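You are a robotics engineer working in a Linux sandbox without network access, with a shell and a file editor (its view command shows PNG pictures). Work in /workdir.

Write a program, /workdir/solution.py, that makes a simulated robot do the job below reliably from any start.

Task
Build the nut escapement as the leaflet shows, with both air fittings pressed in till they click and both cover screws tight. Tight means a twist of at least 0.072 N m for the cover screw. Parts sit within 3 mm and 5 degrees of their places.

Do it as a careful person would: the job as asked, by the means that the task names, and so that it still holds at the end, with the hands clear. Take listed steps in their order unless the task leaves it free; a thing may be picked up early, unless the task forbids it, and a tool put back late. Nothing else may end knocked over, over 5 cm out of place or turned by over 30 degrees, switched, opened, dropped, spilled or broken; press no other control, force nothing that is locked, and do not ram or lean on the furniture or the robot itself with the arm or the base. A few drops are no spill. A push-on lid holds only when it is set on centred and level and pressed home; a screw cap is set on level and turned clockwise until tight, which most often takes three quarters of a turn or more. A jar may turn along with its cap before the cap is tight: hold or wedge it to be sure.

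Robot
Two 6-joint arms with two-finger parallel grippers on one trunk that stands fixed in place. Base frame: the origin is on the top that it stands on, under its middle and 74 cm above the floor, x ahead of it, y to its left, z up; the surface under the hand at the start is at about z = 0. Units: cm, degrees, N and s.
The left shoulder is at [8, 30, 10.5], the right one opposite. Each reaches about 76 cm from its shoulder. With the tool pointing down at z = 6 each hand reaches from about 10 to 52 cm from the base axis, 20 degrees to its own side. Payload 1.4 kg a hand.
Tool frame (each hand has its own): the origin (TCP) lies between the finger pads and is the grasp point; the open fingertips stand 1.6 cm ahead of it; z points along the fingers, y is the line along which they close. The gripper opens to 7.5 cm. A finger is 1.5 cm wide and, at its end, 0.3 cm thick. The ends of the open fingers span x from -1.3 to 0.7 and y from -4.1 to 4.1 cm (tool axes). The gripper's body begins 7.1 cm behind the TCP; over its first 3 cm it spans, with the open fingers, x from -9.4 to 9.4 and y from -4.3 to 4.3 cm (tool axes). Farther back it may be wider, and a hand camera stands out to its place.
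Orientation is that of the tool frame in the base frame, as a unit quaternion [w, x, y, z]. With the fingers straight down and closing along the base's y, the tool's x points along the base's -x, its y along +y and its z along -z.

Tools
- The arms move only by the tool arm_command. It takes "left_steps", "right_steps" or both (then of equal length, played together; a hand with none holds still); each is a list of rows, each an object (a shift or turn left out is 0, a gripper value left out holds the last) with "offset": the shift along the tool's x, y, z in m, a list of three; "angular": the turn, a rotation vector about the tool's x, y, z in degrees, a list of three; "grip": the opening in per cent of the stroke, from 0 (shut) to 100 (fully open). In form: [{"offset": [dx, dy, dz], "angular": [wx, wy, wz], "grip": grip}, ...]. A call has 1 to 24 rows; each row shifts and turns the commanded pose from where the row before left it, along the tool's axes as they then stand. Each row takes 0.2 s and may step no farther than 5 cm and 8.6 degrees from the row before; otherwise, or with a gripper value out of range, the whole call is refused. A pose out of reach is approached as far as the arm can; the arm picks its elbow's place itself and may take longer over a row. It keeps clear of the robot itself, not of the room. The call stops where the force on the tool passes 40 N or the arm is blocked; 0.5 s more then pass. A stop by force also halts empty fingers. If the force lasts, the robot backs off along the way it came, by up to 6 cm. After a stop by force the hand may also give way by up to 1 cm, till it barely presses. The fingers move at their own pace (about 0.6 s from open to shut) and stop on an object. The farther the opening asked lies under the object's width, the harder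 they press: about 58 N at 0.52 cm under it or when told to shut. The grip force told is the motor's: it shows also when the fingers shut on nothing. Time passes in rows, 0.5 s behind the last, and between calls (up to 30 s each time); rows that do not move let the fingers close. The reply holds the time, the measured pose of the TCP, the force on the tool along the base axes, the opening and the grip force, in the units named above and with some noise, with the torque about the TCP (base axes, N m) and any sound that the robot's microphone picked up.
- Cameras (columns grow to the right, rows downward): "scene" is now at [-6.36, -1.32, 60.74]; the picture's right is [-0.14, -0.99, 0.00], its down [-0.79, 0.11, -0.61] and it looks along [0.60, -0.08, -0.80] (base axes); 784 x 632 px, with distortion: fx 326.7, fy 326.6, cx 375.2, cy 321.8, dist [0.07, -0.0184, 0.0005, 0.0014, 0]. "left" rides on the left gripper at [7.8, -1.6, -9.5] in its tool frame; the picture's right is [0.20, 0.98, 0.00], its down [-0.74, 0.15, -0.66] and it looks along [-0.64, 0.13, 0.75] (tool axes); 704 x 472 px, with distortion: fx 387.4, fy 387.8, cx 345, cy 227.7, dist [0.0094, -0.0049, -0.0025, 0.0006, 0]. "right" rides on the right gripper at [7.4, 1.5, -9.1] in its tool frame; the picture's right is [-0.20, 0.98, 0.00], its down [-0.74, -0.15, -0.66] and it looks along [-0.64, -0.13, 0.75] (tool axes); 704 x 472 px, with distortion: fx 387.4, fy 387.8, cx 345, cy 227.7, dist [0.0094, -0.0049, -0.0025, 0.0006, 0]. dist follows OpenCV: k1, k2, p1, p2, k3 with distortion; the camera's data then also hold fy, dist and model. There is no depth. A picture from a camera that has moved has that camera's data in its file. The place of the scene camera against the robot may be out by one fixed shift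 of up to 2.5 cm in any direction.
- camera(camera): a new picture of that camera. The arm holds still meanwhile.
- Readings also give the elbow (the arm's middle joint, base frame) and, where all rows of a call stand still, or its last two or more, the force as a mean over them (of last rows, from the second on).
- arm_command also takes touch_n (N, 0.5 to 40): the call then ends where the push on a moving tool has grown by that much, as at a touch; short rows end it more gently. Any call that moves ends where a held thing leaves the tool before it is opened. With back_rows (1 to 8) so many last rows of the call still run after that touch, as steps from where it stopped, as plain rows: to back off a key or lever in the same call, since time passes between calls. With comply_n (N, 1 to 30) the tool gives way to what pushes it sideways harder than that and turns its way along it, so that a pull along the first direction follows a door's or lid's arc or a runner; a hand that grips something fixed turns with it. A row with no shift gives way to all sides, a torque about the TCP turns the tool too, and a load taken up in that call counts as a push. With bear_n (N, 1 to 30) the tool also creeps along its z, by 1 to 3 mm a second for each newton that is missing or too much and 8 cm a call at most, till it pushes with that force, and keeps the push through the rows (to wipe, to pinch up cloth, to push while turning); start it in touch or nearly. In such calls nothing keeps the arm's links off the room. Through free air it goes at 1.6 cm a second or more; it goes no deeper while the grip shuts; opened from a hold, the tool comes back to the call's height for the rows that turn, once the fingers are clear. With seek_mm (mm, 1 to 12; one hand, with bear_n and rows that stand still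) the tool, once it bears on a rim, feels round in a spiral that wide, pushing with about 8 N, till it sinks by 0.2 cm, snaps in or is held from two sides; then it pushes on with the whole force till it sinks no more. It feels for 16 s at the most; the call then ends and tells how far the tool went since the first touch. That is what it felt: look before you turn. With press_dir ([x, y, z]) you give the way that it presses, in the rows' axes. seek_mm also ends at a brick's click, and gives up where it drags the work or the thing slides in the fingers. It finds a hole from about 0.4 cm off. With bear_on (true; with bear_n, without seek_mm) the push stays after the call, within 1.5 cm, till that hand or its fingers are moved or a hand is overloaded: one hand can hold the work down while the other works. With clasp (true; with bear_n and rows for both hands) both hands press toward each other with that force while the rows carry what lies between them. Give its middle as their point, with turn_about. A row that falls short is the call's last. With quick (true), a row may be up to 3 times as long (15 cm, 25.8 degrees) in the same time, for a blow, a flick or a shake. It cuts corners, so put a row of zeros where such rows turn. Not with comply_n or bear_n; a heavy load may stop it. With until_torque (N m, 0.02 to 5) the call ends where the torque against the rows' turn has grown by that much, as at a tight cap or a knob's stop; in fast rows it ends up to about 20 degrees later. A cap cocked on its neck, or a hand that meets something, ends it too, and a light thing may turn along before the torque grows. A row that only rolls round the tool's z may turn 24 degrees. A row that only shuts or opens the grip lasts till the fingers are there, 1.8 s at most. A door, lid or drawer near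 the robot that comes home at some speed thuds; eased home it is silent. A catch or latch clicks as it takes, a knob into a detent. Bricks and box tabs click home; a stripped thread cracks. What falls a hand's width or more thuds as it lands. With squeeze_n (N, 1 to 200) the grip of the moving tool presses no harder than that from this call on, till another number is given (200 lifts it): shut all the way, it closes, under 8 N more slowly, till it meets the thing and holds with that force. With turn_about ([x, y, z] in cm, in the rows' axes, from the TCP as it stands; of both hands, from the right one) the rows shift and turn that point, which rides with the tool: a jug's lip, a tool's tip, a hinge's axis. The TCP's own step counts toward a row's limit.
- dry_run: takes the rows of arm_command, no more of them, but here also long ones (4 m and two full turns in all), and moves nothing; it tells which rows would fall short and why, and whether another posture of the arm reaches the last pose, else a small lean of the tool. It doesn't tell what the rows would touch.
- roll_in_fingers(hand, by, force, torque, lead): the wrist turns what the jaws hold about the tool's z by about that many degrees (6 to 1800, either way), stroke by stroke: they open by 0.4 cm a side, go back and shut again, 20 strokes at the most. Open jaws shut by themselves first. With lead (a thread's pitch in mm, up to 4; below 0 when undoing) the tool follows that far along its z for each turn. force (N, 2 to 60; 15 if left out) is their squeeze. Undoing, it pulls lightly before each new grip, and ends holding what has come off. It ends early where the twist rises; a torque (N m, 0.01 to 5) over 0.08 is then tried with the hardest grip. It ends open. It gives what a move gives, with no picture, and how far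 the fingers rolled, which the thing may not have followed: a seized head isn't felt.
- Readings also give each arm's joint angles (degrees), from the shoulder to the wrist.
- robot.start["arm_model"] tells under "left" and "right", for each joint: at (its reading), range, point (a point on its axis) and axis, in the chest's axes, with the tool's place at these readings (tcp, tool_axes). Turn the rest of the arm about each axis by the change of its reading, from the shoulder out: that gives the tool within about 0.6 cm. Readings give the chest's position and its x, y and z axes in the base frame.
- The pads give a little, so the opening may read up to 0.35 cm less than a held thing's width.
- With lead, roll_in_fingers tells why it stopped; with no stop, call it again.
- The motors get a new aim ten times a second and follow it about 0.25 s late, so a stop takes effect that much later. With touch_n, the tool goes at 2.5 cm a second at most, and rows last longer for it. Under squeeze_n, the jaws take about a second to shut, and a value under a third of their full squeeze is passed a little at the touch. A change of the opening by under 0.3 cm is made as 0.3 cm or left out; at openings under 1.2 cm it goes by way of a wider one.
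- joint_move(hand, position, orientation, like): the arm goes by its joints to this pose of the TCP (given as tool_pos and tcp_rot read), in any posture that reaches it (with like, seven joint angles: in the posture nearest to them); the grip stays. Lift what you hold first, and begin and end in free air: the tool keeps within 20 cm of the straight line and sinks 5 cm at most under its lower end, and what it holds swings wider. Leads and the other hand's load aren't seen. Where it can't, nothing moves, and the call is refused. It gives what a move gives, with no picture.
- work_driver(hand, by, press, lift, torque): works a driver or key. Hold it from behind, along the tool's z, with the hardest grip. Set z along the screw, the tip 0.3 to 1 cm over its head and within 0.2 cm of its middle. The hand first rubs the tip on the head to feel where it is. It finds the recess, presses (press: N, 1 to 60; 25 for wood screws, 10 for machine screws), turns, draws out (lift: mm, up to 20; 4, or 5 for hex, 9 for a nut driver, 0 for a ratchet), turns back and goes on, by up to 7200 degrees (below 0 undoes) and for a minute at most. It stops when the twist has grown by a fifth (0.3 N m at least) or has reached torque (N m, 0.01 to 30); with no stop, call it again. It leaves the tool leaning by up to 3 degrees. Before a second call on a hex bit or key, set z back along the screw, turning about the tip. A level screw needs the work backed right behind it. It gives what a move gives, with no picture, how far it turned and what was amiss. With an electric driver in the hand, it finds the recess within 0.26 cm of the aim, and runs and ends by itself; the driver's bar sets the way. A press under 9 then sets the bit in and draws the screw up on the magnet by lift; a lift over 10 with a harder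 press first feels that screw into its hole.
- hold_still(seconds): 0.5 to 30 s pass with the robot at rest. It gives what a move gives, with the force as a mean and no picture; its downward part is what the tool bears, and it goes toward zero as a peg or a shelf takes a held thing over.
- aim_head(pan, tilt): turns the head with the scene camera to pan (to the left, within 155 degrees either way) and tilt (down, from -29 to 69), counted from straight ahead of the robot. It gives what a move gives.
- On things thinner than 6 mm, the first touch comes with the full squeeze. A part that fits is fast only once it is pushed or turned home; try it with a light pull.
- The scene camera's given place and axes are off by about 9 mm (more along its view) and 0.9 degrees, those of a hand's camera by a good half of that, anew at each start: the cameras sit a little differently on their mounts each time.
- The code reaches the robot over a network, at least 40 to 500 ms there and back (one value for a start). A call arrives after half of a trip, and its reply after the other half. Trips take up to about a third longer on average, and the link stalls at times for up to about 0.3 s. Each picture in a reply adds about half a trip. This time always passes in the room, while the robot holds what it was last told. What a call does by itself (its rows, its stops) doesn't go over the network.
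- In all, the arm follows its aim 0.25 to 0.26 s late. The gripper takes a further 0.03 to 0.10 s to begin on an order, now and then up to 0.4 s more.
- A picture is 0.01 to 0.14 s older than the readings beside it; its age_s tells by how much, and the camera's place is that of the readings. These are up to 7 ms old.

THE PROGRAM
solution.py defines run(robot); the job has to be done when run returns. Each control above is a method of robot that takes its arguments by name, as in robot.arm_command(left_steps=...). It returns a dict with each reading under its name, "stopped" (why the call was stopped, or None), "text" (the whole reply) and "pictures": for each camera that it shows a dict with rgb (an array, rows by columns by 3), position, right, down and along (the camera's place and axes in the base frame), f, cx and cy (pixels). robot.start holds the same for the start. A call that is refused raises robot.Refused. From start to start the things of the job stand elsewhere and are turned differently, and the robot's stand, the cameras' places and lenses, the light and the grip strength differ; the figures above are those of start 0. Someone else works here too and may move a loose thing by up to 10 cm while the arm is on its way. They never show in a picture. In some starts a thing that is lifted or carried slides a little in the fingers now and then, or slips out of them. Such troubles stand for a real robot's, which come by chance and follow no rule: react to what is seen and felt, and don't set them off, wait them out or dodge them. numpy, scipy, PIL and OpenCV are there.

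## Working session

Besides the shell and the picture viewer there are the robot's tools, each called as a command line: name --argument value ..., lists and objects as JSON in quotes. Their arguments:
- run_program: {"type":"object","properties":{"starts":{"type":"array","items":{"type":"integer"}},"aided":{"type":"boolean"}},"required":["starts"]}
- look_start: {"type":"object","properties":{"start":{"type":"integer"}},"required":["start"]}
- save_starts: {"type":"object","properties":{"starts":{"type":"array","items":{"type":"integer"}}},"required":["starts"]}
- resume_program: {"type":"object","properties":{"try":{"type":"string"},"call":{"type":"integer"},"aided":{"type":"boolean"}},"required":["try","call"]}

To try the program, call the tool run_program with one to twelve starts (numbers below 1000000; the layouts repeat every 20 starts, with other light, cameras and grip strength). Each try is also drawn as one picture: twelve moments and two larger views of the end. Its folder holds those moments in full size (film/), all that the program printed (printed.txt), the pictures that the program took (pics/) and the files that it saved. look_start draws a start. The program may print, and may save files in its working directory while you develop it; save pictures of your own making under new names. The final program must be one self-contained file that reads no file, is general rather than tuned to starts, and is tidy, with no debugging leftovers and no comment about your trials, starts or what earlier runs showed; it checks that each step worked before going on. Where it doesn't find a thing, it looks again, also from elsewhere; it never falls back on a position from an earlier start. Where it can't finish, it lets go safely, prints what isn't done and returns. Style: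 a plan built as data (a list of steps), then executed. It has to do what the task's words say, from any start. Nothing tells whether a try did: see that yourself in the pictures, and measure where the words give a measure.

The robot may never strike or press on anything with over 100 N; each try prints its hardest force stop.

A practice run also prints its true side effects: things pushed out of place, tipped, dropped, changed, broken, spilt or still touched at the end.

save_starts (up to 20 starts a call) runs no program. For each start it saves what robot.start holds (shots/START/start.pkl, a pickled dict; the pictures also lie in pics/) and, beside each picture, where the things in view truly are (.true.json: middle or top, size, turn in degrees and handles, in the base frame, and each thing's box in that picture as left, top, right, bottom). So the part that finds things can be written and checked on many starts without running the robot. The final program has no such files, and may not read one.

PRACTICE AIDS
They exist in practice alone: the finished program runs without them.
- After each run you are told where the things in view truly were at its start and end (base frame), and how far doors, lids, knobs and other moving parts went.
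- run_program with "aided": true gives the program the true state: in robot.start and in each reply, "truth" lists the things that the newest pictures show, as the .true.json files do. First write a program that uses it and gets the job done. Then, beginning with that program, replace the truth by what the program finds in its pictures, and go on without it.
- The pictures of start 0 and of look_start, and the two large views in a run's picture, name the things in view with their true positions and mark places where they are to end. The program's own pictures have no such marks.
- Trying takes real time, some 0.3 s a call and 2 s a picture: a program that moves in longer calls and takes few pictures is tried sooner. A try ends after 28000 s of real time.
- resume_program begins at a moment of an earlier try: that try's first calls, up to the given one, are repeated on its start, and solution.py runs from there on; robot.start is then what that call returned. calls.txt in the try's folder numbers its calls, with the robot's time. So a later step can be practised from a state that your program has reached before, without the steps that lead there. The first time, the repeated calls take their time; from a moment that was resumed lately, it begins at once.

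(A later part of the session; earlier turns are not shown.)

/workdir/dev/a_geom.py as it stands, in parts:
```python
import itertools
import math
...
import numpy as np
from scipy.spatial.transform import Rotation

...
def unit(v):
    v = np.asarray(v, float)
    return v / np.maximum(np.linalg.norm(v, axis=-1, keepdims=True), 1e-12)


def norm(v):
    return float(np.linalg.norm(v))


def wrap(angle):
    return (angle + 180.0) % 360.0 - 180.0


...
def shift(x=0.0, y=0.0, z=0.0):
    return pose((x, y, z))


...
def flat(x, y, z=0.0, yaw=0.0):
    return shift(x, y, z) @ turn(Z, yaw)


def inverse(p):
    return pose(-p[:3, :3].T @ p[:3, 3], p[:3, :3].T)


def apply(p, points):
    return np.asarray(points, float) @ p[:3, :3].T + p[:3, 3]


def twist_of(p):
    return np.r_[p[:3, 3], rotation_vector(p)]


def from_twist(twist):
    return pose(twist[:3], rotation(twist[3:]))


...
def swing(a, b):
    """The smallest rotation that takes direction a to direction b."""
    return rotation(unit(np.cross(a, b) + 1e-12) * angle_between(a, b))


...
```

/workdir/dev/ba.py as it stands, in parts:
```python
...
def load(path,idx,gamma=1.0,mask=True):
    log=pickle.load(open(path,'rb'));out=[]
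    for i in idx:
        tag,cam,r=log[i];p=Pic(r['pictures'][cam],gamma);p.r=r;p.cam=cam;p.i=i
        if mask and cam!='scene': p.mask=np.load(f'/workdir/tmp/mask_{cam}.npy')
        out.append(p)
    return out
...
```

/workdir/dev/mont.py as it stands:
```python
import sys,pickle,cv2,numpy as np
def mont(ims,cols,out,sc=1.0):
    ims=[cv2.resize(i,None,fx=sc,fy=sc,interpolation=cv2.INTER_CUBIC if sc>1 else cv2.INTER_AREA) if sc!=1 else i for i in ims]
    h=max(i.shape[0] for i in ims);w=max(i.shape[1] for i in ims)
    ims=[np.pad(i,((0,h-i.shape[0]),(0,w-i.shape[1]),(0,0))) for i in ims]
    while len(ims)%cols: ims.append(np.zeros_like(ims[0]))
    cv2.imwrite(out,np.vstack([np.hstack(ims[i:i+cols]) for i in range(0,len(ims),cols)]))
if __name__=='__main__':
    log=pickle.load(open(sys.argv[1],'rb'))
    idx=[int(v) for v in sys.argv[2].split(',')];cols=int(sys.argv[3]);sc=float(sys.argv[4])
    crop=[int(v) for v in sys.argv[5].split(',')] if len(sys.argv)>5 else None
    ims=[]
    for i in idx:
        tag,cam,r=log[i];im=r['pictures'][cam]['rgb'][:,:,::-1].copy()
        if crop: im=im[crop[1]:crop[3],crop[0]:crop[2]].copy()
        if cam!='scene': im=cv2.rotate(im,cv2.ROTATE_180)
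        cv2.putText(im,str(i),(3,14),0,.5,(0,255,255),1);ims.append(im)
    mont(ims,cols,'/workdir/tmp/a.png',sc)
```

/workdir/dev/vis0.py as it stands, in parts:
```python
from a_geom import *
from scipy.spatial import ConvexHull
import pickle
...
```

run_program --starts '[23,25]'

```text
start 23: the program ran to its end; ended at 256 s after 87 calls; force stops 0; side effects: none; picture: runs/008_start23/film.png
truly, at the start (base frame, cm): brass wear plate middle [22.8, 27.0, 1.6], turned -53.0 degrees; track rail middle [28.0, 30.9, 1.7], turned -53.0 degrees; track rail middle [31.6, 33.7, 1.7], turned -53.0 degrees; amber cover middle [53.4, 36.1, 0.9], turned 6.0 degrees; white shuttle middle [29.6, -23.6, 1.4], turned -112.0 degrees; red guide middle [44.4, -13.8, 0.9], turned 175.0 degrees; air cylinder middle [18.5, -19.9, 1.4], turned -57.0 degrees; orange sensor middle [27.4, -13.6, 2.6], turned 86.0 degrees; air fitting middle [24.6, -29.2, 0.6], turned 54.0 degrees; air fitting middle [50.4, -15.0, 0.6], turned -171.0 degrees; cover screw middle [45.7, -21.6, 2.4], turned -103.0 degrees; cover screw middle [44.7, -25.9, 2.4], turned -103.0 degrees; screw holder middle [45.2, -23.7, 1.3], turned -103.0 degrees; fitting stand middle [38.0, -21.5, 1.2], turned -90.0 degrees; cover rest middle [48.8, 28.6, 0.6], turned -77.0 degrees; plate rest middle [26.4, 29.7, 0.6], turned -53.0 degrees
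truly, at the end (base frame, cm): brass wear plate middle [22.8, 27.0, 1.6], turned -53.0 degrees; track rail middle [28.0, 30.9, 1.7], turned -53.0 degrees; track rail middle [31.6, 33.7, 1.7], turned -53.0 degrees; amber cover middle [53.4, 36.1, 0.9], turned 6.0 degrees; white shuttle middle [29.6, -23.6, 1.4], turned -112.0 degrees; red guide middle [44.4, -13.8, 0.9], turned 175.0 degrees; air cylinder middle [18.5, -19.9, 1.4], turned -57.0 degrees; orange sensor middle [27.4, -13.6, 2.6], turned 86.0 degrees; air fitting middle [24.6, -29.2, 0.6], turned 54.0 degrees; air fitting middle [50.4, -15.0, 0.6], turned -171.0 degrees; cover screw middle [44.7, -25.9, 2.4], turned -103.0 degrees; fitting stand middle [38.0, -21.5, 1.2], turned -90.0 degrees; cover rest middle [48.8, 28.6, 0.6], turned -77.0 degrees; screw holder middle [45.2, -23.7, 1.3], turned -103.0 degrees; plate rest middle [26.4, 29.7, 0.6], turned -53.0 degrees; escapement base middle [32.8, 2.2, 2.2], turned -90.0 degrees
p1 mean [ 0.43 -0.11  0.03  0.05 -0.08] sd [0.28 0.2  0.09 0.15 0.16] short [-0.43 -0.15  0.02 -0.12 -0.15]
p2 mean [ 0.5  -0.29  0.09 -0.02 -0.03] sd [0.17 0.16 0.14 0.08 0.15] short [-0.5  -0.22 -0.07 -0.01 -0.07]
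p3 mean [ 0.49 -0.29  0.1  -0.02  0.01] sd [0.3  0.25 0.14 0.14 0.21] short [-0.43 -0.27 -0.   -0.12 -0.16]
p4 mean [ 0.54 -0.19  0.1   0.02 -0.09] sd [0.29 0.31 0.18 0.14 0.17] short [-0.47 -0.09 -0.11 -0.09 -0.14]
p5 mean [ 0.6  -0.35  0.13 -0.   -0.09] sd [0.18 0.21 0.15 0.12 0.13] short [-0.31 -0.25 -0.05 -0.02 -0.07]
p6 mean [ 0.41 -0.19  0.06  0.03 -0.04] sd [0.21 0.2  0.16 0.16 0.23] short [-0.36 -0.2   0.   -0.13 -0.13]
pulse mean [ 0.48 -0.18 -0.    0.03 -0.04] sd [0.27 0.26 0.16 0.11 0.18] short [-0.48  0.05  0.1  -0.02 -0.14]

start 25: the program ran to its end; ended at 260 s after 89 calls; force stops 0; side effects: none; picture: runs/008_start25/film.png
truly, at the start (base frame, cm): brass wear plate middle [19.1, 8.3, 1.6], turned -72.0 degrees; track rail middle [25.2, 10.3, 1.7], turned -72.0 degrees; track rail middle [29.6, 11.7, 1.7], turned -72.0 degrees; amber cover middle [50.1, 24.4, 0.9], turned 18.0 degrees; white shuttle middle [27.5, -27.8, 1.4], turned -136.0 degrees; red guide middle [30.5, -42.6, 0.9], turned -137.0 degrees; air cylinder middle [13.1, -14.9, 1.4], turned -142.0 degrees; orange sensor middle [19.3, -19.5, 2.6], turned -12.0 degrees; air fitting middle [44.3, -35.7, 0.6], turned 81.0 degrees; air fitting middle [19.5, -34.8, 0.6], turned -42.0 degrees; cover screw middle [45.8, -26.0, 2.4], turned -85.0 degrees; cover screw middle [46.2, -30.3, 2.4], turned -85.0 degrees; fitting stand middle [38.0, -31.5, 1.2], turned -90.0 degrees; screw holder middle [46.0, -28.1, 1.3], turned -85.0 degrees; cover rest middle [46.5, 15.5, 0.6], turned -90.0 degrees; bench screwdriver middle [45.5, -10.6, 1.5], turned -90.0 degrees
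truly, at the end (base frame, cm): brass wear plate middle [19.1, 8.3, 1.6], turned -72.0 degrees; track rail middle [25.2, 10.3, 1.7], turned -72.0 degrees; track rail middle [29.6, 11.7, 1.7], turned -72.0 degrees; amber cover middle [50.1, 24.4, 0.9], turned 18.0 degrees; white shuttle middle [27.5, -27.8, 1.4], turned -136.0 degrees; red guide middle [30.5, -42.6, 0.9], turned -137.0 degrees; air cylinder middle [13.1, -14.9, 1.4], turned -142.0 degrees; orange sensor middle [19.3, -19.5, 2.6], turned -12.0 degrees; air fitting middle [44.3, -35.7, 0.6], turned 81.0 degrees; air fitting middle [19.5, -34.8, 0.6], turned -42.0 degrees; cover screw middle [45.8, -26.0, 2.4], turned -85.0 degrees; cover screw middle [46.2, -30.3, 2.4], turned -85.0 degrees; escapement base middle [32.8, -7.8, 2.2], turned -90.0 degrees; bench screwdriver middle [45.5, -10.6, 1.5], turned -90.0 degrees; cover rest middle [46.5, 15.5, 0.6], turned -90.0 degrees; screw holder middle [46.0, -28.1, 1.3], turned -85.0 degrees
p1 mean [ 0.35 -0.31  0.4   0.09 -0.05] sd [0.25 0.35 0.2  0.08 0.09] short [-0.32 -0.33 -0.4  -0.1  -0.04]
p2 mean [ 0.36 -0.39  0.36  0.02 -0.03] sd [0.22 0.42 0.23 0.04 0.08] short [-0.32 -0.45 -0.23 -0.01 -0.02]
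p3 mean [ 0.32 -0.43  0.34  0.09  0.  ] sd [0.26 0.27 0.18 0.12 0.13] short [-0.33 -0.26 -0.23 -0.1  -0.09]
p4 mean [ 0.45 -0.51  0.35  0.09 -0.01] sd [0.2  0.41 0.18 0.09 0.15] short [-0.43 -0.38 -0.35 -0.06 -0.08]
p5 mean [ 0.47 -0.47  0.43  0.05  0.  ] sd [0.16 0.32 0.17 0.07 0.14] short [-0.27 -0.37 -0.33 -0.05  0.02]
p6 mean [ 0.41 -0.53  0.44  0.04 -0.04] sd [0.33 0.32 0.25 0.11 0.09] short [-0.4  -0.28 -0.39 -0.08 -0.05]
pulse mean [ 0.44 -0.45  0.38  0.13  0.06] sd [0.25 0.31 0.27 0.14 0.12] short [-0.32 -0.42 -0.34 -0.11 -0.02]
```

```bash
cd /workdir/dev; cat > t10.py <<'E'
import pickle,glob,numpy as np,cv2
from mont import mont
np.set_printoptions(suppress=True,linewidth=220,precision=2)
ims=[];Hs=[]
fs=sorted(glob.glob('../runs/00[67]_*/log.pkl'))
for f in fs:
    L=pickle.load(open(f,'rb'))['log'];H={}
    mats={}
    for l in L:
        im=cv2.GaussianBlur(l['pic']['rgb'].astype(np.float32),(0,0),.8)+6;g=np.log(im)
        u=g[...,0]-g[...,2];v=g[...,1]-g[...,2];m=(u<-.3)&(im[...,2]>50)
        if m.sum()<500: continue
        u0,v0=np.median(u[m]),np.median(v[m]);mats.setdefault(l['cam'],[]).append((u0,v0,np.median(im[m][:,2])))
        a=u-u0;b=(v-v0)-.55*a
        ok=im.max(2)>25
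        H[l['cam']=='scene']=H.get(l['cam']=='scene',0)+np.histogram2d(b[ok],a[ok],bins=(120,200),range=((-1.2,1.2),(-1,3)))[0]
    print(f[-10:-8],*[f'{k} {np.mean(v,0)}±{np.std(v,0)[0]:.2f}' for k,v in mats.items()])
    if len(ims)<12:
      for k in(False,True):
        h=np.log1p(H[k]*(10 if k else 1));h=cv2.applyColorMap((255*h/h.max()).astype(np.uint8)[::-1],cv2.COLORMAP_TURBO);h=cv2.resize(h,None,fx=2,fy=2,interpolation=0)
        for x in range(0,400,50): h[:,x]=128
        for y in range(20,240,50): h[y]=128
        ims.append(h)
mont(ims,4,'../tmp/a.png')
E
python3 t10.py
```

```text
20 left [ -0.56  -0.3  127.73]±0.01 right [ -0.54  -0.28 135.42]±0.01 scene [ -0.58  -0.31 160.58]±0.00
33 left [ -0.55  -0.3  112.16]±0.01 right [ -0.64  -0.33 133.33]±0.01 scene [ -0.65  -0.34 123.74]±0.00
21 left [ -0.58  -0.32 130.38]±0.01 right [ -0.46  -0.27 139.64]±0.01 scene [ -0.61  -0.33 124.69]±0.00
22 left [ -0.53  -0.3  119.65]±0.01 right [ -0.54  -0.3  134.71]±0.01 scene [ -0.62  -0.32 131.86]±0.00
24 left [ -0.54  -0.3  136.54]±0.01 right [ -0.58  -0.31 151.07]±0.01 scene [ -0.45  -0.26 142.89]±0.00
26 left [ -0.54  -0.27 181.03]±0.01 right [ -0.61  -0.3  192.64]±0.01 scene [ -0.55  -0.28 167.96]±0.00
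27 left [ -0.62  -0.33 166.07]±0.01 right [ -0.62  -0.32 172.47]±0.01 scene [ -0.63  -0.33 195.2 ]±0.00
28 left [ -0.52  -0.26 127.38]±0.01 right [ -0.61  -0.34 158.85]±0.01 scene [ -0.61  -0.34 157.07]±0.00
31 left [ -0.32  -0.23 115.5 ]±0.00 right [ -0.54  -0.31 124.58]±0.01 scene [ -0.53  -0.29 126.42]±0.00
32 left [ -0.56  -0.28 118.98]±0.01 right [ -0.61  -0.28 147.44]±0.01 scene [ -0.5   -0.24 122.27]±0.00
34 left [ -0.5   -0.25 117.32]±0.01 right [ -0.56  -0.28 137.12]±0.01 scene [ -0.54  -0.27 122.63]±0.00
35 left [ -0.58  -0.31 142.88]±0.01 right [ -0.63  -0.31 133.85]±0.01 scene [ -0.48  -0.25 120.55]±0.00
38 left [ -0.5   -0.28 129.36]±0.01 right [ -0.55  -0.3  161.69]±0.00 scene [ -0.61  -0.32 174.93]±0.00
```

View /workdir/tmp/a.png

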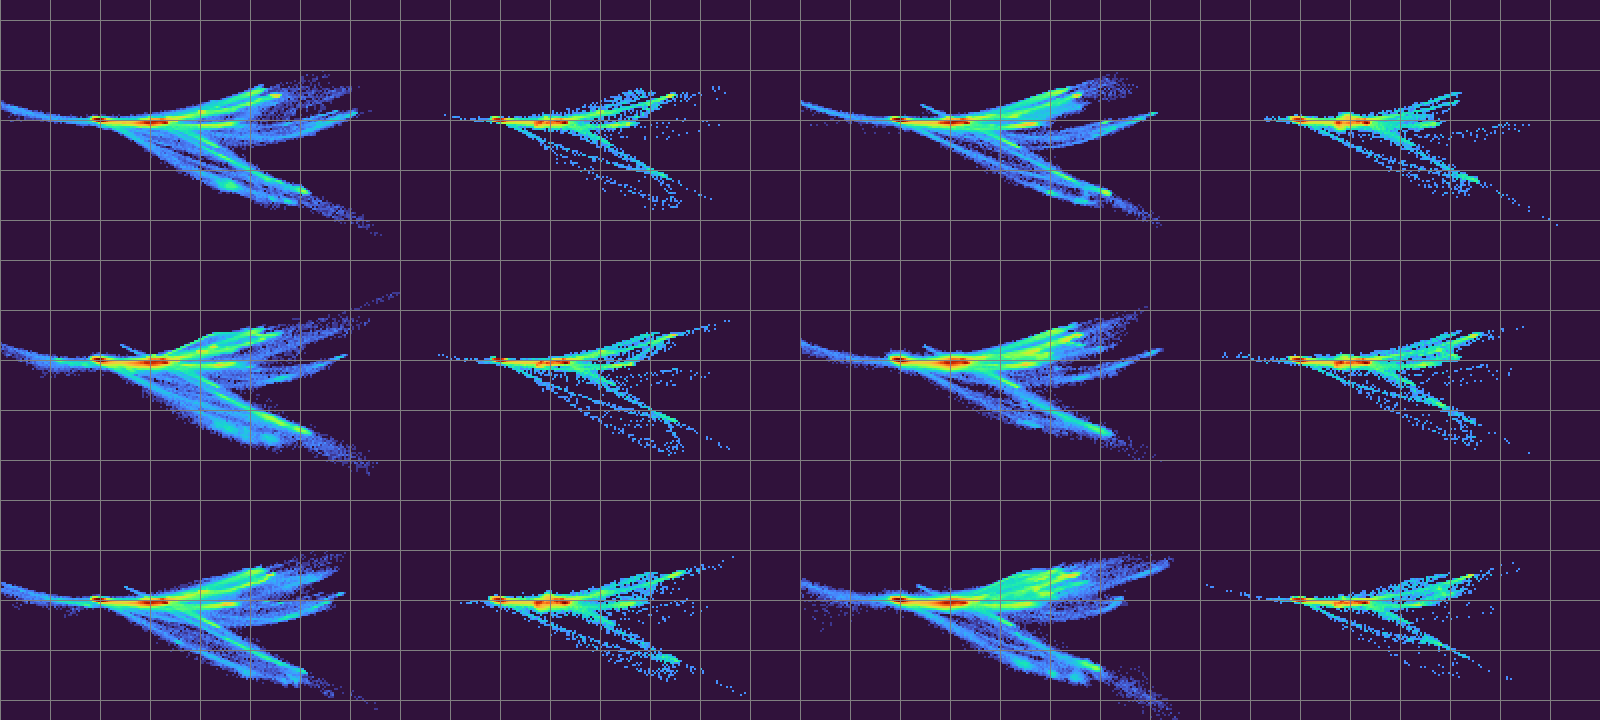

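```bash
cd /workdir/dev; cat > b_shape.py <<'E'
from a_geom import *


# ---------------------------------------------------------------------------
# Shapes: the edges that a camera sees, and convex blocks that hide and collide
# ---------------------------------------------------------------------------

class Block:
    def __init__(self, corners, colour):
        self.corners, self.colour = np.array(corners, float), colour
        self.hull = ConvexHull(self.corners)
        self.planes = np.unique(self.hull.equations.round(5), axis=0)

    def skin(self, spacing):
        """Evenly scattered points of the surface and their normals."""
        a, b, c = self.corners[self.hull.simplices].transpose(1, 0, 2)
        area = np.cumsum(np.linalg.norm(np.cross(b - a, c - a), axis=1) / 2)
        index = np.arange(max(6, int(area[-1] / spacing ** 2))) + 0.5
        face = np.searchsorted(area, index / len(index) * area[-1])
        root, share = np.sqrt(index * 0.7548777 % 1)[:, None], (index * 0.5698403 % 1)[:, None]
        return a[face] + root * (b[face] - a[face] + share * (c[face] - b[face])), self.hull.equations[face, :3]


def ring(centre, radius, axis=Z, count=16):
    """Points of a circle and its tangents there."""
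    angles = np.arange(count)[:, None] * 2 * np.pi / count
    u, v = swing(Z, axis)[:, :2].T
    return centre + radius * (np.cos(angles) * u + np.sin(angles) * v), np.cos(angles) * v - np.sin(angles) * u


class Shape:
    def __init__(self, spacing=0.25):
        self.spacing = spacing
        self.marks = np.zeros((0, 7))
        self.rods, self.blocks, self.outlines = [], [], {}

    def mark(self, points, tangents, weight):
        if weight:
            rows = np.c_[points, np.broadcast_to(tangents, points.shape), np.full(len(points), weight)]
            self.marks = np.vstack([self.marks, rows])
        return self

    def line(self, a, b, weight=1.0):
        a, b = np.array(a, float), np.array(b, float)
        count = max(2, round(norm(b - a) / self.spacing))
        return self.mark(a + (b - a) * (np.arange(count)[:, None] + 0.5) / count, unit(b - a), weight)

    def loop(self, corners, weight=1.0):
        for a, b in zip(corners, corners[1:] + corners[:1]):
            self.line(a, b, weight)
        return self

    def circle(self, centre, radius, axis=Z, weight=1.0):
        return self.mark(*ring(np.array(centre, float), radius, axis), weight)

    def block(self, corners, colour):
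        self.blocks.append(Block(corners, colour))
        return self

    def prism(self, outline, low, high, colour, weight=1.0, foot=0.5):
        top, bottom = ([(x, y, z) for x, y in outline] for z in (high, low))
        for a, b in zip(top, bottom):
            self.line(a, b, 0.7 * weight)
        return self.loop(top, weight).loop(bottom, foot * weight).block(top + bottom, colour)

    def box(self, xs, ys, zs, colour, **weights):
        return self.prism([(xs[0], ys[0]), (xs[1], ys[0]), (xs[1], ys[1]), (xs[0], ys[1])], *zs, colour, **weights)

    def hexagon(self, radius, low, high, colour):
        return self.prism(ring(np.zeros(3), radius, count=6)[0][:, :2], low, high, colour, weight=0.7, foot=1.0)

    def rod(self, a, b, radius, colour, ends=(1.0, 1.0)):
        a, b = np.array(a, float), np.array(b, float)
        self.rods.append((a, b, radius, max(2, round(norm(b - a) / min(self.spacing, radius)))))
        self.circle(a, radius, unit(b - a), ends[0]).circle(b, radius, unit(b - a), ends[1])
        return self.block(np.vstack([ring(end, radius, unit(b - a), 10)[0] for end in (a, b)]), colour)

    def holes(self, spots, radius, heights):
        for (x, y), z in itertools.product(spots, heights):
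            self.circle((x, y, z), radius)
        return self

    def add(self, other, placed, weight=1.0):
        marks = other.marks
        self.marks = np.vstack([self.marks, np.c_[apply(placed, marks[:, :3]), marks[:, 3:6] @ placed[:3, :3].T,
                                                  marks[:, 6] * weight]])
        self.rods += [(apply(placed, a), apply(placed, b), radius, count) for a, b, radius, count in other.rods]
        self.blocks += [Block(apply(placed, block.corners), block.colour) for block in other.blocks]
        return self

    @functools.cached_property
    def corners(self):
        return np.vstack([block.corners for block in self.blocks])

    @functools.cached_property
    def middle(self):
        return (self.corners.min(axis=0) + self.corners.max(axis=0)) / 2

    @functools.cached_property
    def radius(self):
        return float(np.linalg.norm(self.corners - self.middle, axis=1).max())

    @functools.cached_property
    def skin(self):
        """Points of the surface, their normals and their colours."""
        spacing = math.sqrt(sum(block.hull.area for block in self.blocks) / 300)
        skins = [block.skin(spacing) for block in self.blocks]
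        colours = [[block.colour] * len(points) for block, (points, _) in zip(self.blocks, skins)]
        return np.vstack([s[0] for s in skins]), np.vstack([s[1] for s in skins]), np.concatenate(colours)

    def edges(self, eye):
        """Rows of point, tangent and weight for the edges that show from there."""
        rows = [self.marks]
        for a, b, radius, count in self.rods:
            axis = unit(b - a)
            toward = eye - a - axis * ((eye - a) @ axis)
            near = radius / max(norm(toward), 1.01 * radius)
            along = a + (b - a) * (np.arange(count)[:, None] + 0.5) / count
            for side in (1, -1):
                offset = near * unit(toward) + side * math.sqrt(1 - near ** 2) * np.cross(axis, unit(toward))
                rows.append(np.c_[along + radius * offset, np.tile(axis, (count, 1)), np.ones(count)])
        rows = np.vstack(rows)
        return rows[~self.hides(eye, rows[:, :3])]

    def hides(self, eye, points, grow=-0.015):
        """Which of the points lie behind the shape."""
        hidden = np.zeros(len(points), bool)
        for block in self.blocks:
            start = block.planes[:, :3] @ eye + block.planes[:, 3] - grow
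            end = points @ block.planes[:, :3].T + block.planes[:, 3] - grow
            crossing = start / np.where(start == end, 1e-9, start - end)
            enters = np.where((start > 0) & (end < start), crossing, 0.0).max(axis=1, initial=0.0)
            leaves = np.where((start <= 0) & (end > start), crossing, 1.0).min(axis=1, initial=1.0)
            hidden |= (enters < leaves) & ~((start > 0) & (end > 0)).any(axis=1)
        return hidden

    def gap(self, points):
        """About how far each point is from the shape; below zero inside it."""
        return np.min([(points @ block.planes[:, :3].T + block.planes[:, 3]).max(axis=-1)
                       for block in self.blocks], axis=0)

    def outline(self, eye):
        """Edges, coloured points inside the silhouette and points just outside it, from about that direction."""
        key = tuple(np.round(unit(eye - self.middle) * 7).astype(int))
        if key not in self.outlines:
            eye = self.middle + unit(key) * (25.0 + 2 * self.radius)
            points, normals, colours = self.skin
            front = ~self.hides(eye, points)
            margin = 0.25 + 0.03 * self.radius
            shell = points + 2 * margin * normals
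            beside = ~self.hides(eye, eye + 3 * (shell - eye), margin)
            edges = self.edges(eye)
            self.outlines[key] = (edges[::1 + len(edges) // 160], points[front], colours[front],
                                  shell[beside], colours[beside])
        return self.outlines[key]


def span(half):
    return -half, half


def strip_shape(width, height, rows, colour):
    """The plate, a rail or the cover: pin holes at the ends and screw holes in the middle."""
    shape = Shape(0.3).box(span(5.99), span(width / 2 - 0.007), (0, height), colour)
    shape.holes(itertools.product(span(4.5), rows), 0.35, (0, height))
    return shape.holes(itertools.product([0], rows), 0.29, (0, height))


def cover_shape():
    shape = strip_shape(4.8, 0.77, span(1.65), "amber")
    return shape.rod((2.6, 0, 0.77), (2.6, 0, 1.75), 0.94, "dark").circle((2.6, 0, 1.75), 0.64)


def shuttle_shape():
    shape, side, high, floor, tail = Shape(0.2), 1.195, 2.78, 0.76, 0.95
    for xs, ys, top in ((span(side), (-3.3, -2.2), high), (span(side), (-0.39, 1.1), high), ((0.7, side), (-3.3, 1.1), high),
                        (span(side), (-3.3, 1.1), floor), (span(side), span(3.3), floor), (span(side), (1.0, 3.3), tail)):
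        shape.box(xs, ys, (0, top), "light", weight=0)
    rim = [(-side, -3.3, 0), (side, -3.3, 0), (side, 1.1, tail), (-side, 1.1, tail),
           (-side, -0.39, floor), (0.7, -0.39, floor), (0.7, -2.2, floor), (-side, -2.2, floor)]
    for x, y, z in rim:
        shape.line((x, y, z), (x, y, high), 0.7)
    shape.loop([(x, y, high) for x, y, _ in rim]).loop(rim[4:], 0.5)
    shape.loop([(-side, 1.1, tail), (side, 1.1, tail), (side, 3.3, tail), (-side, 3.3, tail)])
    shape.loop([(-side, -3.3, 0), (side, -3.3, 0), (side, 3.3, 0), (-side, 3.3, 0)], 0.7)
    for x in span(side):
        shape.line((x, 3.3, 0), (x, 3.3, tail))
    return shape.holes([(0, 2.3)], 0.38, (0, tail))


def cylinder_shape():
    shape = Shape(0.2).box(span(1.49), span(2.195), (0, 2.78), "grey").holes([(0, -1.3), (0, 1.3)], 0.35, (0, 2.78))
    shape.rod((0, -2.2, 1.62), (0, -3.85, 1.62), 0.4, "grey", ends=(0.5, 0))
    shape.rod((0, -4.43, 0.3), (0, -4.43, 1.1), 0.28, "grey", ends=(0, 0))
    return shape.box(span(0.59), (-5.02, -3.85), (1.1, 2.2), "dark", foot=1.0)


def fitting_shape():
    shape = Shape(0.15).rod((0, 0, 0.04), (0, 0, 0.77), 0.29, "grey", ends=(1, 0)).hexagon(0.63, 0.77, 2.28, "grey")
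    return shape.rod((0, 0, 2.28), (0, 0, 2.68), 0.645, "blue").circle((0, 0, 2.68), 0.29, weight=0.5)


def sensor_shape():
    shape = Shape(0.2).rod((0, 0, 0.1), (0, 0, 3.27), 0.6, "grey", ends=(1, 0)).hexagon(0.925, 1.69, 2.07, "grey")
    return shape.rod((0, 0, 3.27), (0, 0, 5.03), 0.68, "orange")


def screw_shape():
    return Shape(0.15).rod((0, 0, 0.05), (0, 0, 3.5), 0.245, "grey", ends=(0.7, 0)).rod((0, 0, 3.5), (0, 0, 3.8), 0.44, "grey")


def base_shape():
    shape = Shape(0.45).box(span(9.73), span(7.745), (0, 1.8), "dark", foot=0.2)
    shape.spacing = 0.2
    shape.box((3.53, 5.47), (-6.29, -5.33), (1.8, 2.58), "grey", foot=0.3)
    pins = [(x, y, 4.18) for x in (-7.25, 1.75) for y in (-4.9, -1.6)]
    for x, y, top in pins + [(6.8, -4.45, 3.05), (6.8, -0.45, 3.05), (4.5, 3.45, 2.87), (4.5, 6.05, 2.87)]:
        shape.rod((x, y, 1.8), (x, y, top), 0.29, "grey", ends=(0.3, 1))
    return shape.holes([(-2.75, -4.9), (-2.75, -1.6)], 0.3, [1.8])


def rest_shape(length):
    shape = Shape(0.4).box(span(3.4), span(length / 2), (0, 0.4), "brown", weight=0.7)
    for xs in ((-3.5, -2.7), (2.7, 3.5)):
        shape.box(xs, span(length / 2), (0.4, 1.2), "brown", foot=0.3)
    return shape


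def stand_shape():
    shape = Shape(0.3).box(span(7.0), span(1.99), (0, 2.38), "grey", foot=0.3)
    return shape.holes([(-5, 0), (0, 0)], 0.35, [2.38]).holes([(5, 0)], 0.65, [2.38])


def driver_shape():
    shape = Shape(0.4).rod((-10.1, 0, 1.55), (-8.9, 0, 1.55), 1.4, "brass", ends=(0.5, 0.5))
    shape.rod((-8.9, 0, 1.55), (-3.3, 0, 1.55), 1.55, "dark", ends=(0, 0))
    shape.rod((-3.3, 0, 1.55), (-0.2, 0, 1.55), 1.3, "brass", ends=(0.5, 0.3))
    return shape.rod((-0.2, 0, 1.55), (10.0, 0, 1.55), 0.33, "grey", ends=(0, 0))


def leaflet_shape():
    face = [(-21.0, -9.6, 0.1), (21.0, -9.6, 0.1), (21.0, 0.0, 26.4), (-21.0, 0.0, 26.4)]
    return Shape(1.0).loop(face).block(face + [(x, y + 1.0, z) for x, y, z in face], "light")


@functools.lru_cache(maxsize=None)
def fingers_shape(opening):
    """Both fingers in the tool frame."""
    shape = Shape(0.25)
    for side in (1, -1):
        def at(x, y, z):
            return np.array([x, side * (opening / 2 + y), z])
        tip, far_tip, outer_tip = at(0.71, -0.03, 1.27), at(-0.45, -0.03, 1.29), at(0.71, 0.24, 1.27)
        root, kink, knee = at(1.05, 0.22, -5.58), at(0.81, 0.66, -1.5), at(0.87, 2.08, -5.08)
        flank, shoulder = at(-2.28, 0.01, -0.78), at(-4.78, 0.19, -3.58)
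        shape.line(tip, root, 0.4).line(tip, far_tip, 1.5).line(tip, outer_tip, 2.0).line(far_tip, flank)
        shape.line(flank, shoulder).line(outer_tip, kink).line(kink, knee)
        waist = tip + 0.4 * (root - tip)
        shape.block([tip, far_tip, outer_tip, flank, kink, waist], "dark")
        shape.block([flank, kink, waist, knee, root, shoulder], "dark")
    return shape


@functools.lru_cache(maxsize=None)
def hand_shape(opening):
    """The whole gripper with its camera, a little on the large side."""
    shape = Shape()
    for side in (1, -1):
        tip = [(0.72, -0.03, 1.3), (-0.46, -0.03, 1.3), (0.72, 0.28, 1.3), (-0.46, 0.28, 1.3)]
        waist = [(0.88, 0.0, -1.5), (0.85, 0.7, -1.5), (-2.95, 0.0, -1.5), (-2.95, 0.7, -1.5)]
        root = [(1.1, 0.1, -6.6), (1.0, 2.15, -5.0), (1.0, 2.15, -6.6), (-6.2, 0.1, -4.9), (-6.0, 1.9, -5.0),
                (-9.4, 0.1, -6.4), (-9.4, 1.5, -6.6)]
        for corners in (tip + waist, waist + root):
            shape.block([(x, side * (opening / 2 + y), z) for x, y, z in corners], "dark")
    shape.box((-9.4, 1.0), span(4.6), (-10.0, -6.6), "dark", weight=0)
    shape.box((-8.0, -0.8), span(3.6), (-19.0, -10.0), "dark", weight=0)
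    camera = [(9.7, -8.1), (11.3, -9.9), (8.0, -13.5), (5.9, -11.0), (0.0, -14.0), (0.0, -16.0)]
    for corners in (camera[:4], camera[2:]):
        shape.block([(x, y, z) for x, z in corners for y in span(4.0)], "dark")
    return shape
E
sed -i 's/^import itertools$/import functools\nimport itertools/; s/^from scipy.spatial.transform/from scipy.spatial import ConvexHull\nfrom scipy.spatial.transform/' a_geom.py
cat > c_vision.py <<'E'
from b_shape import *


# ---------------------------------------------------------------------------
# Pictures, and fitting a shape's edges to them
# ---------------------------------------------------------------------------

# Each colour's range of warmth, greenness and brightness, as logarithms counted from the mat's.
COLOURS = {"mat": ((-0.25, 0.2), (-0.15, 0.15), (-9, 9)),
           "grey": ((0.2, 0.9), (-0.13, 0.13), (-9, 9)),
           "light": ((0.3, 0.95), (-0.13, 0.13), (-0.2, 9)),
           "dark": ((0.2, 0.85), (-0.13, 0.13), (-9, 0.3)),
           "brass": ((0.95, 9), (0.09, 9), (-9, 9)),
           "amber": ((0.75, 1.9), (0.02, 0.35), (-9, 0.4)),
           "brown": ((0.85, 1.8), (-0.2, 0.05), (-9, 9)),
           "red": ((0.8, 9), (-9, -0.25), (-9, 9)),
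           "orange": ((1.3, 9), (-0.38, 0.2), (-0.3, 9)),
           "blue": ((-9, -0.2), (-0.25, 0.35), (-9, 9))}
COLOUR_INDEX = {name: index for index, name in enumerate(COLOURS)}
DIRECTIONS = 8


def tones(rgb):
    red, green, blue = np.log(cv2.GaussianBlur(rgb.astype(np.float32), (0, 0), 0.7) + 6).transpose(2, 0, 1)
    return np.stack([red - blue, green - blue - 0.55 * (red - blue), (red + green + blue) / 3])


def mat_tone(rgb):
    """The tone of the blue mat, which fills much of the picture."""
    values = tones(rgb).reshape(3, -1)
    bluish = values[0] < np.percentile(values[0], 12) + 0.1
    return np.median(values[:, bluish], axis=1)


class Picture:
    def __init__(self, data, mat):
        self.rgb, self.mat = data["rgb"], mat
        self.focal = np.array([data["f"], data.get("fy", data["f"])])
        self.centre = np.array([data["cx"], data["cy"]])
        self.lens = np.array(data.get("dist", np.zeros(5)), float)
        self.size = np.array(self.rgb.shape[1::-1])
        self.image = cv2.GaussianBlur(self.rgb.astype(np.float32) / 255, (0, 0), 0.6)
        self.blind = np.zeros(self.rgb.shape[:2], np.uint8)

    def project(self, points):
        """Pixels of points in the camera's frame."""
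        depth = np.maximum(points[..., 2], 0.5)
        x, y = np.clip(points[..., 0] / depth, -3, 3), np.clip(points[..., 1] / depth, -3, 3)
        k1, k2, p1, p2, k3 = self.lens
        r = np.minimum(x * x + y * y, 2.6)
        bulge = 1 + r * (k1 + r * (k2 + r * k3))
        return self.centre + self.focal * np.stack([x * bulge + 2 * p1 * x * y + p2 * (r + 2 * x * x),
                                                    y * bulge + 2 * p2 * x * y + p1 * (r + 2 * y * y)], axis=-1)

    def rays(self, pixels):
        plane = ((np.array(pixels, float) - self.centre) / self.focal).reshape(-1, 1, 2)
        return np.c_[cv2.undistortPoints(plane, np.eye(3), self.lens).reshape(-1, 2), np.ones(len(plane))]

    def at(self, layer, pixels):
        columns, rows = np.clip(np.round(pixels), 0, self.size - 1).astype(int).T
        return layer[..., rows, columns]

    def shows(self, pixels):
        return ((pixels > 3) & (pixels < self.size - 4)).all(axis=-1) & (self.at(self.blind, pixels) == 0)

    def silhouette(self, shape, seen, margin=0):
        layer = np.zeros_like(self.blind)
        for block in shape.blocks:
            corners = apply(seen, block.corners)
            if corners[:, 2].min() > 0.5:
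                cv2.fillConvexPoly(layer, cv2.convexHull(np.round(self.project(corners)).astype(np.int32)), 1)
        return cv2.dilate(layer, np.ones((2 * margin + 1,) * 2, np.uint8))

    @functools.cached_property
    def colours(self):
        """For each colour, how well each pixel has it."""
        values = tones(self.rgb) - self.mat[:, None, None].astype(np.float32)
        return np.array([np.min([np.clip(0.5 + np.minimum(value - low, high - value) / soft, 0, 1)
                                 for value, (low, high), soft in zip(values, ranges, (0.16, 0.08, 0.4))], axis=0)
                         for ranges in COLOURS.values()])

    @functools.cached_property
    def slopes(self):
        """For each direction, how clearly each pixel lies on an edge with that normal."""
        across, down = (cv2.Sobel(self.image, -1, *order) / 8 for order in ((1, 0), (0, 1)))
        xx, yy, xy = (across ** 2).sum(axis=2), (down ** 2).sum(axis=2), (across * down).sum(axis=2)
        contrast = (xx + yy) / (self.image.mean(axis=2) + 0.15) ** 2
        angle = np.arctan2(2 * xy, xx - yy)
        return np.array([contrast / (contrast + 0.07 ** 2) * np.maximum(np.cos(angle - 2 * np.pi * k / DIRECTIONS), 0) ** 2
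                         for k in range(DIRECTIONS)], np.float32)

    def crossings(self, pixels, normals, reach):
        """Offsets and strengths of the strongest edges across each normal."""
        steps = np.arange(-reach - 1.5, reach + 1.6, 0.5)
        profile = sum(cv2.remap(self.image, ((pixels + aside * normals[:, ::-1] * (-1, 1))[:, None]
                                             + steps[:, None] * normals[:, None]).astype(np.float32),
                                None, cv2.INTER_CUBIC, borderMode=cv2.BORDER_REPLICATE) for aside in (-1, 0, 1)) / 3
        slope = np.linalg.norm(profile[:, 2:] - profile[:, :-2], axis=2)
        before, here, after = slope[:, :-2], slope[:, 1:-1], slope[:, 2:]
        peak = (here > before) & (here >= after)
        strength = peak * here / (profile[:, 2:-2].mean(axis=2) + 0.15)
        offset = steps[2:-2] + peak * 0.25 * (before - after) / np.minimum(before - 2 * here + after, -1e-9)
        best = np.argsort(-strength, axis=1)[:, :5]
        return np.take_along_axis(offset, best, 1), np.take_along_axis(strength, best, 1)


class View:
    """A shape to be found in a picture, and the screens (shape and pose in the camera's frame) that may hide it."""

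    def __init__(self, picture, shape, screens=()):
        self.picture, self.shape, self.screens = picture, shape, screens

    def open_to_sight(self, points):
        clear = self.picture.shows(self.picture.project(points)) & (points[:, 2] > 2)
        for shape, seen in self.screens:
            back = inverse(seen)
            clear[clear] = ~shape.hides(back[:3, 3], apply(back, points[clear]), 0.06)
        return clear

    def edges(self, seen):
        """Points, weights, pixels and normals of the edges in sight, and their share of all that face the camera."""
        rows = self.shape.edges(inverse(seen)[:3, 3])
        points = apply(seen, rows[:, :3])
        pixels = self.picture.project(points)
        run = self.picture.project(points + 0.01 * rows[:, 3:6] @ seen[:3, :3].T) - pixels
        keep = self.open_to_sight(points) & (np.linalg.norm(run, axis=1) * points[:, 2] > 0.002 * self.picture.focal[0])
        return rows[keep, :3], rows[keep, 6], pixels[keep], unit(run[keep])[:, ::-1] * (-1, 1), float(keep.mean())

    def shifts(self, seen, points, normals):
        """How each edge point moves along its normal, in pixels, as the pose changes."""
        local = apply(seen, points)
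        scaled = normals * self.picture.focal / local[:, 2:]
        along = np.c_[scaled, -(scaled * local[:, :2]).sum(axis=1) / local[:, 2]] @ seen[:3, :3]
        return np.c_[along, np.radians(np.cross(points, along))]

    def colouring(self, seen):
        """How well the silhouette has the shape's colours, and how well its surroundings lack them."""
        _, inner, inner_colours, outer, outer_colours = self.shape.outline(inverse(seen)[:3, 3])
        means = []
        for points, colours in ((inner, inner_colours), (outer, outer_colours)):
            points = apply(seen, points)
            clear = self.open_to_sight(points)
            layers = self.picture.at(self.picture.colours, self.picture.project(points[clear]))
            values = layers[[COLOUR_INDEX[colour] for colour in colours[clear]], np.arange(clear.sum())]
            means.append((values.sum() + 0.5) / (len(values) + 1))
        return float(means[0]), float(1 - means[1])


class Match:
    """A pose in the camera's frame, its spread, and the share of the edges that the picture bears out."""

    def __init__(self, seen, spread, support=0.0, in_sight=0.0, count=0):
        self.seen, self.spread, self.support, self.in_sight, self.count = seen, spread, support, in_sight, count


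def nearest_edges(offsets, strengths, expected, blur):
    """The likely offset of each edge point and the trust in it."""
    odds = strengths ** 2 / (strengths ** 2 + 0.06 ** 2) * np.sqrt(np.minimum(strengths, 0.6))
    odds = odds * np.exp(-0.5 * ((offsets - expected[:, None]) / blur) ** 2)
    total = odds.sum(axis=1)
    return (odds * offsets).sum(axis=1) / np.maximum(total, 1e-12), total / (total + 0.03)


def fit(views, start, expected, spread, blur):
    """Moves a pose till the edges lie on the pictures' edges, starting from 'blur' pixels off."""
    seen, stiffness = start, np.linalg.inv(spread)
    for blur in np.geomspace(max(blur, 1.0), 0.7, 3 + int(2.2 * math.log(max(blur, 1.0)))):
        found = []
        for view in views:
            points, weights, pixels, normals, in_sight = view.edges(seen)
            if len(points) < 8:
                return Match(expected, spread)
            found.append((view, points, weights, pixels, normals,
                          view.picture.crossings(pixels, normals, max(3, round(2.5 * blur)))))
        for _ in range(3):
            total, pull = stiffness.copy(), -stiffness @ twist_of(inverse(expected) @ seen)
            borne, weight = 0.0, 0.0
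            for view, points, weights, pixels, normals, crossings in found:
                moved = ((view.picture.project(apply(seen, points)) - pixels) * normals).sum(axis=1)
                offset, trust = nearest_edges(*crossings, moved, blur)
                shifts = view.shifts(seen, points, normals)
                weighted = shifts.T * trust * weights / (2 * blur) ** 2
                total, pull = total + weighted @ shifts, pull + weighted @ (offset - moved)
                borne, weight = borne + trust @ weights, weight + weights.sum()
            seen = seen @ from_twist(np.linalg.solve(total, pull))
    return Match(seen, np.linalg.inv(total), borne / weight, in_sight, len(points))


def best_fit(views, expected, spread, tries=1):
    """The best of several fits that start scattered as widely as the pose is uncertain."""
    points, _, _, normals, _ = views[0].edges(expected)
    if len(points) < 8:
        return Match(expected, spread)
    shifts = views[0].shifts(expected, points, normals)
    blur = math.sqrt(((shifts @ spread) * shifts).sum(axis=1).mean())
    scatter = np.random.default_rng(0).multivariate_normal(np.zeros(6), spread, tries)
    matches = [fit(views, expected, expected, spread, min(blur, 14.0))]
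    for index, twist in enumerate(scatter[1:]):
        matches.append(fit(views, expected @ from_twist(twist * (index > 0)), expected, spread, min(blur / 2, 3 + index % 3 * 3)))
    return max(matches, key=lambda match: match.support * match.count ** 0.25
               * (1 - 0.002 * surprise(twist_of(inverse(expected) @ match.seen), spread)))


def surprise(change, spread):
    return float(change @ np.linalg.solve(spread, change))


def spread_of(*deviations):
    return np.diag(np.square(np.array(deviations, float)))


def carried(spread, relative):
    """A pose's spread told in another frame, which has the pose 'relative' in the first."""
    axes, origin = relative[:3, :3], relative[:3, 3]
    change = np.block([[axes.T, axes.T @ np.radians(np.cross(np.eye(3), origin)).T], [np.zeros((3, 3)), axes.T]])
    return change @ spread @ change.T


# ---------------------------------------------------------------------------
# Searching a picture for a shape that lies in a known way, anywhere and turned anyhow
# ---------------------------------------------------------------------------

TILE = 48


class Search:
    def __init__(self, picture, camera, taken):
        """'camera' is the camera's pose, and 'taken' marks the pixels that other things account for."""
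        self.picture, self.camera = picture, camera
        self.taken = np.maximum(taken, picture.blind).astype(np.float32)
        self.stacks = {}

    def stack(self, step):
        """Edge layers, then colour layers, then layers for the lack of each colour, one cell to 'step' pixels."""
        if step not in self.stacks:
            free, seeing = 1 - self.taken, 1 - self.picture.blind
            slopes = np.array([cv2.dilate(layer, np.ones((step | 1,) * 2, np.uint8)) for layer in self.picture.slopes])
            layers = np.vstack([(1.4 * slopes - 0.8 * slopes.mean(axis=0)) * seeing + 0.2 * (1 - seeing),
                                self.picture.colours * free + 0.4 * self.taken,
                                (1 - self.picture.colours) * free + 0.7 * self.taken]).astype(np.float32)
            cells = np.array([cv2.GaussianBlur(cv2.blur(layer, (step | 1,) * 2)[::step, ::step], (0, 0), 0.6) for layer in layers])
            width = TILE // step
            padded = np.pad(cells, ((0, 0), (width, width), (width, width)), constant_values=0.25)
            self.stacks[step] = np.lib.stride_tricks.sliding_window_view(padded, (width, width), axis=(1, 2))
        return self.stacks[step]

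    def on_plane(self, pixels, height):
        rays = self.picture.rays(pixels) @ self.camera[:3, :3].T
        return self.camera[:3, 3] + rays * (height - self.camera[2, 3]) / np.minimum(rays[:, 2:], -0.05)

    def scores(self, shape, placed, step):
        """How well the shape matches at each shift within a tile."""
        seen = inverse(self.camera) @ placed
        edges, inner, inner_colours, outer, outer_colours = shape.outline(inverse(seen)[:3, 3])
        pixels = self.picture.project(apply(seen, np.vstack([edges[:, :3], inner, outer, edges[:, :3] + 0.05 * edges[:, 3:6]])))
        run = pixels[-len(edges):] - pixels[:len(edges)]
        layers = np.r_[np.round(np.arctan2(run[:, 0], -run[:, 1]) / np.pi * DIRECTIONS).astype(int) % DIRECTIONS,
                       [DIRECTIONS + COLOUR_INDEX[colour] for colour in inner_colours],
                       [DIRECTIONS + len(COLOURS) + COLOUR_INDEX[colour] for colour in outer_colours]].astype(int)
        weights = np.r_[0.5 * edges[:, 6] / edges[:, 6].sum(), np.full(len(inner), 0.33 / len(inner)),
                        np.full(len(outer), 0.17 / max(len(outer), 1))].astype(np.float32)
        stack = self.stack(step)
        cells = np.round(pixels[:-len(edges)] / step).astype(int) + TILE // step - TILE // step // 2
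        columns, rows = np.clip(cells, 0, np.array(stack.shape[2:0:-1]) - 1).T
        return np.tensordot(weights, stack[layers, rows, columns], 1)

    def candidates(self, shape, lying, period, allowed, count):
        """The best poses, each 'lying' moved and turned in the plane; the looks repeat every 'period' degrees."""
        middle = apply(lying, shape.middle)
        lying = shift(-middle[0], -middle[1]) @ lying
        own = self.picture.colours[[COLOUR_INDEX[colour] for colour in set(shape.skin[2])]].max(axis=0) * (1 - self.taken)
        own, found = cv2.blur(own, (3, 3)), []
        for u, v in itertools.product(*(range(TILE // 2, size + TILE // 2, TILE) for size in self.picture.size)):
            spot = self.on_plane([(u, v)], middle[2])[0]
            distance = norm(spot - self.camera[:3, 3])
            scale = self.picture.focal[0] / apply(inverse(self.camera), spot)[2]
            half = TILE // 2 + int(0.3 * shape.radius * scale)
            coloured = own[max(v - half, 0):v + half, max(u - half, 0):u + half]
            if not allowed(spot, 0.13 * distance) or (coloured > 0.5).sum() < min(0.25 * (shape.radius * scale) ** 2, 250):
                continue
            step = max(size for size in (1, 2, 3, 4, 6, 8) if size <= max(1, (0.12 + 0.04 * shape.radius) * scale))
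            turns = np.arange(0, period, period / math.ceil(period / min(20, 3.2 * math.degrees(step / scale / shape.radius))))
            scores = np.array([self.scores(shape, flat(*spot[:2], yaw=yaw) @ lying, step) for yaw in turns])
            peaks = (scores == maximum_filter(scores, (3, 7, 7), mode=("wrap", "nearest", "nearest"))) & (scores > 0.8 * scores.max())
            for index, row, column in np.argwhere(peaks):
                pixel = np.array([u, v]) + (np.array([column, row]) - TILE // step // 2) * step
                found.append((scores[index, row, column], self.on_plane([pixel], middle[2])[0], turns[index]))
        chosen = []
        for _, spot, yaw in sorted(found, key=lambda item: -item[0]):
            if len(chosen) < count and allowed(spot, 0.0) and all(
                    norm(spot - other) > 0.3 + 0.15 * shape.radius or abs(wrap((yaw - turned) * 360 / period)) * period / 360 > 25
                    for other, turned in chosen):
                chosen.append((spot, yaw))
        return [flat(*spot[:2], yaw=yaw) @ lying for spot, yaw in chosen]
E
sed -i 's/^from scipy.spatial import/from scipy.ndimage import maximum_filter\nfrom scipy.spatial import/' a_geom.py
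cat > dbg.py <<'E'
from c_vision import *
from mont import mont
import pickle,glob,time
np.set_printoptions(suppress=True,linewidth=220,precision=2)
def overlay(items,sc=2,crop=None,rot=True,text=''):
    pic=items[0][0].picture
    im=cv2.resize(pic.rgb[:,:,::-1],None,fx=sc,fy=sc,interpolation=cv2.INTER_CUBIC);U=[]
    for k,(view,T) in enumerate(items):
        if T is None: continue
        uv=view.edges(T)[2];U.append(uv)
        for u in uv:
            c=((u+.5)*sc-.5);cv2.circle(im,(int(c[0]*16),int(c[1]*16)),11,[(0,255,0),(255,0,255),(0,255,255),(255,255,0)][k%4],-1,cv2.LINE_AA,4)
    if crop is not None:
        if np.isscalar(crop):
            c=(U[0].min(0)+U[0].max(0))/2 if U and len(U[0]) else pic.centre;h,w=pic.rgb.shape[:2]
            x0=int(np.clip(c[0]-crop/2,0,w-crop));y0=int(np.clip(c[1]-crop/2,0,h-crop));crop=(x0,y0,x0+crop,y0+crop)
        im=im[int(crop[1]*sc):int(crop[3]*sc),int(crop[0]*sc):int(crop[2]*sc)]
    im=cv2.rotate(im,cv2.ROTATE_180) if rot and pic.size[0]==704 else im.copy()
    cv2.putText(im,text,(3,14),0,.5,(0,255,255),1);return im
E
cat > t11.py <<'E'
from dbg import *
PAL=dict(mat=(90,50,20),grey=(140,140,140),light=(255,255,255),dark=(60,60,60),brass=(0,230,255),amber=(0,160,0),brown=(30,70,130),red=(0,0,255),orange=(255,0,255),blue=(255,255,0))
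ims=[]
for f,idx in(('007_start31',(6,10,12)),('007_start26',(6,11,19)),('007_start22',(6,10,16))):
    D=pickle.load(open(f'../runs/{f}/log.pkl','rb'));mats={c:mat_tone(p['rgb']) for c,p in D['start']['pictures'].items()};print(mats)
    for i in idx:
        l=D['log'][i];p=Picture(l['pic'],mats[l['cam']]);C=p.colours.copy();C[1]*=.6
        out=np.array(list(PAL.values()),np.uint8)[C.argmax(0)]*(C.max(0)>.3)[...,None]
        sl=np.s_[130:430,180:580] if l['cam']=='scene' else np.s_[20:320,150:550]
        ims+= [p.rgb[sl][:,:,::-1],out[sl].astype(np.uint8)]
mont(ims,6,'../tmp/a.png',.8)
E
python3 t11.py
```

```text
{'scene': array([-0.53, -0.  ,  4.59], dtype=float32), 'right': array([-0.55, -0.01,  4.56], dtype=float32), 'left': array([-0.28, -0.06,  4.49], dtype=float32)}
{'scene': array([-0.55,  0.03,  4.83], dtype=float32), 'right': array([-0.61,  0.03,  4.88], dtype=float32), 'left': array([-0.54,  0.03,  4.81], dtype=float32)}
{'scene': array([-0.63,  0.02,  4.58], dtype=float32), 'right': array([-0.54,  0.  ,  4.73], dtype=float32), 'left': array([-0.52, -0.01,  4.48], dtype=float32)}
```

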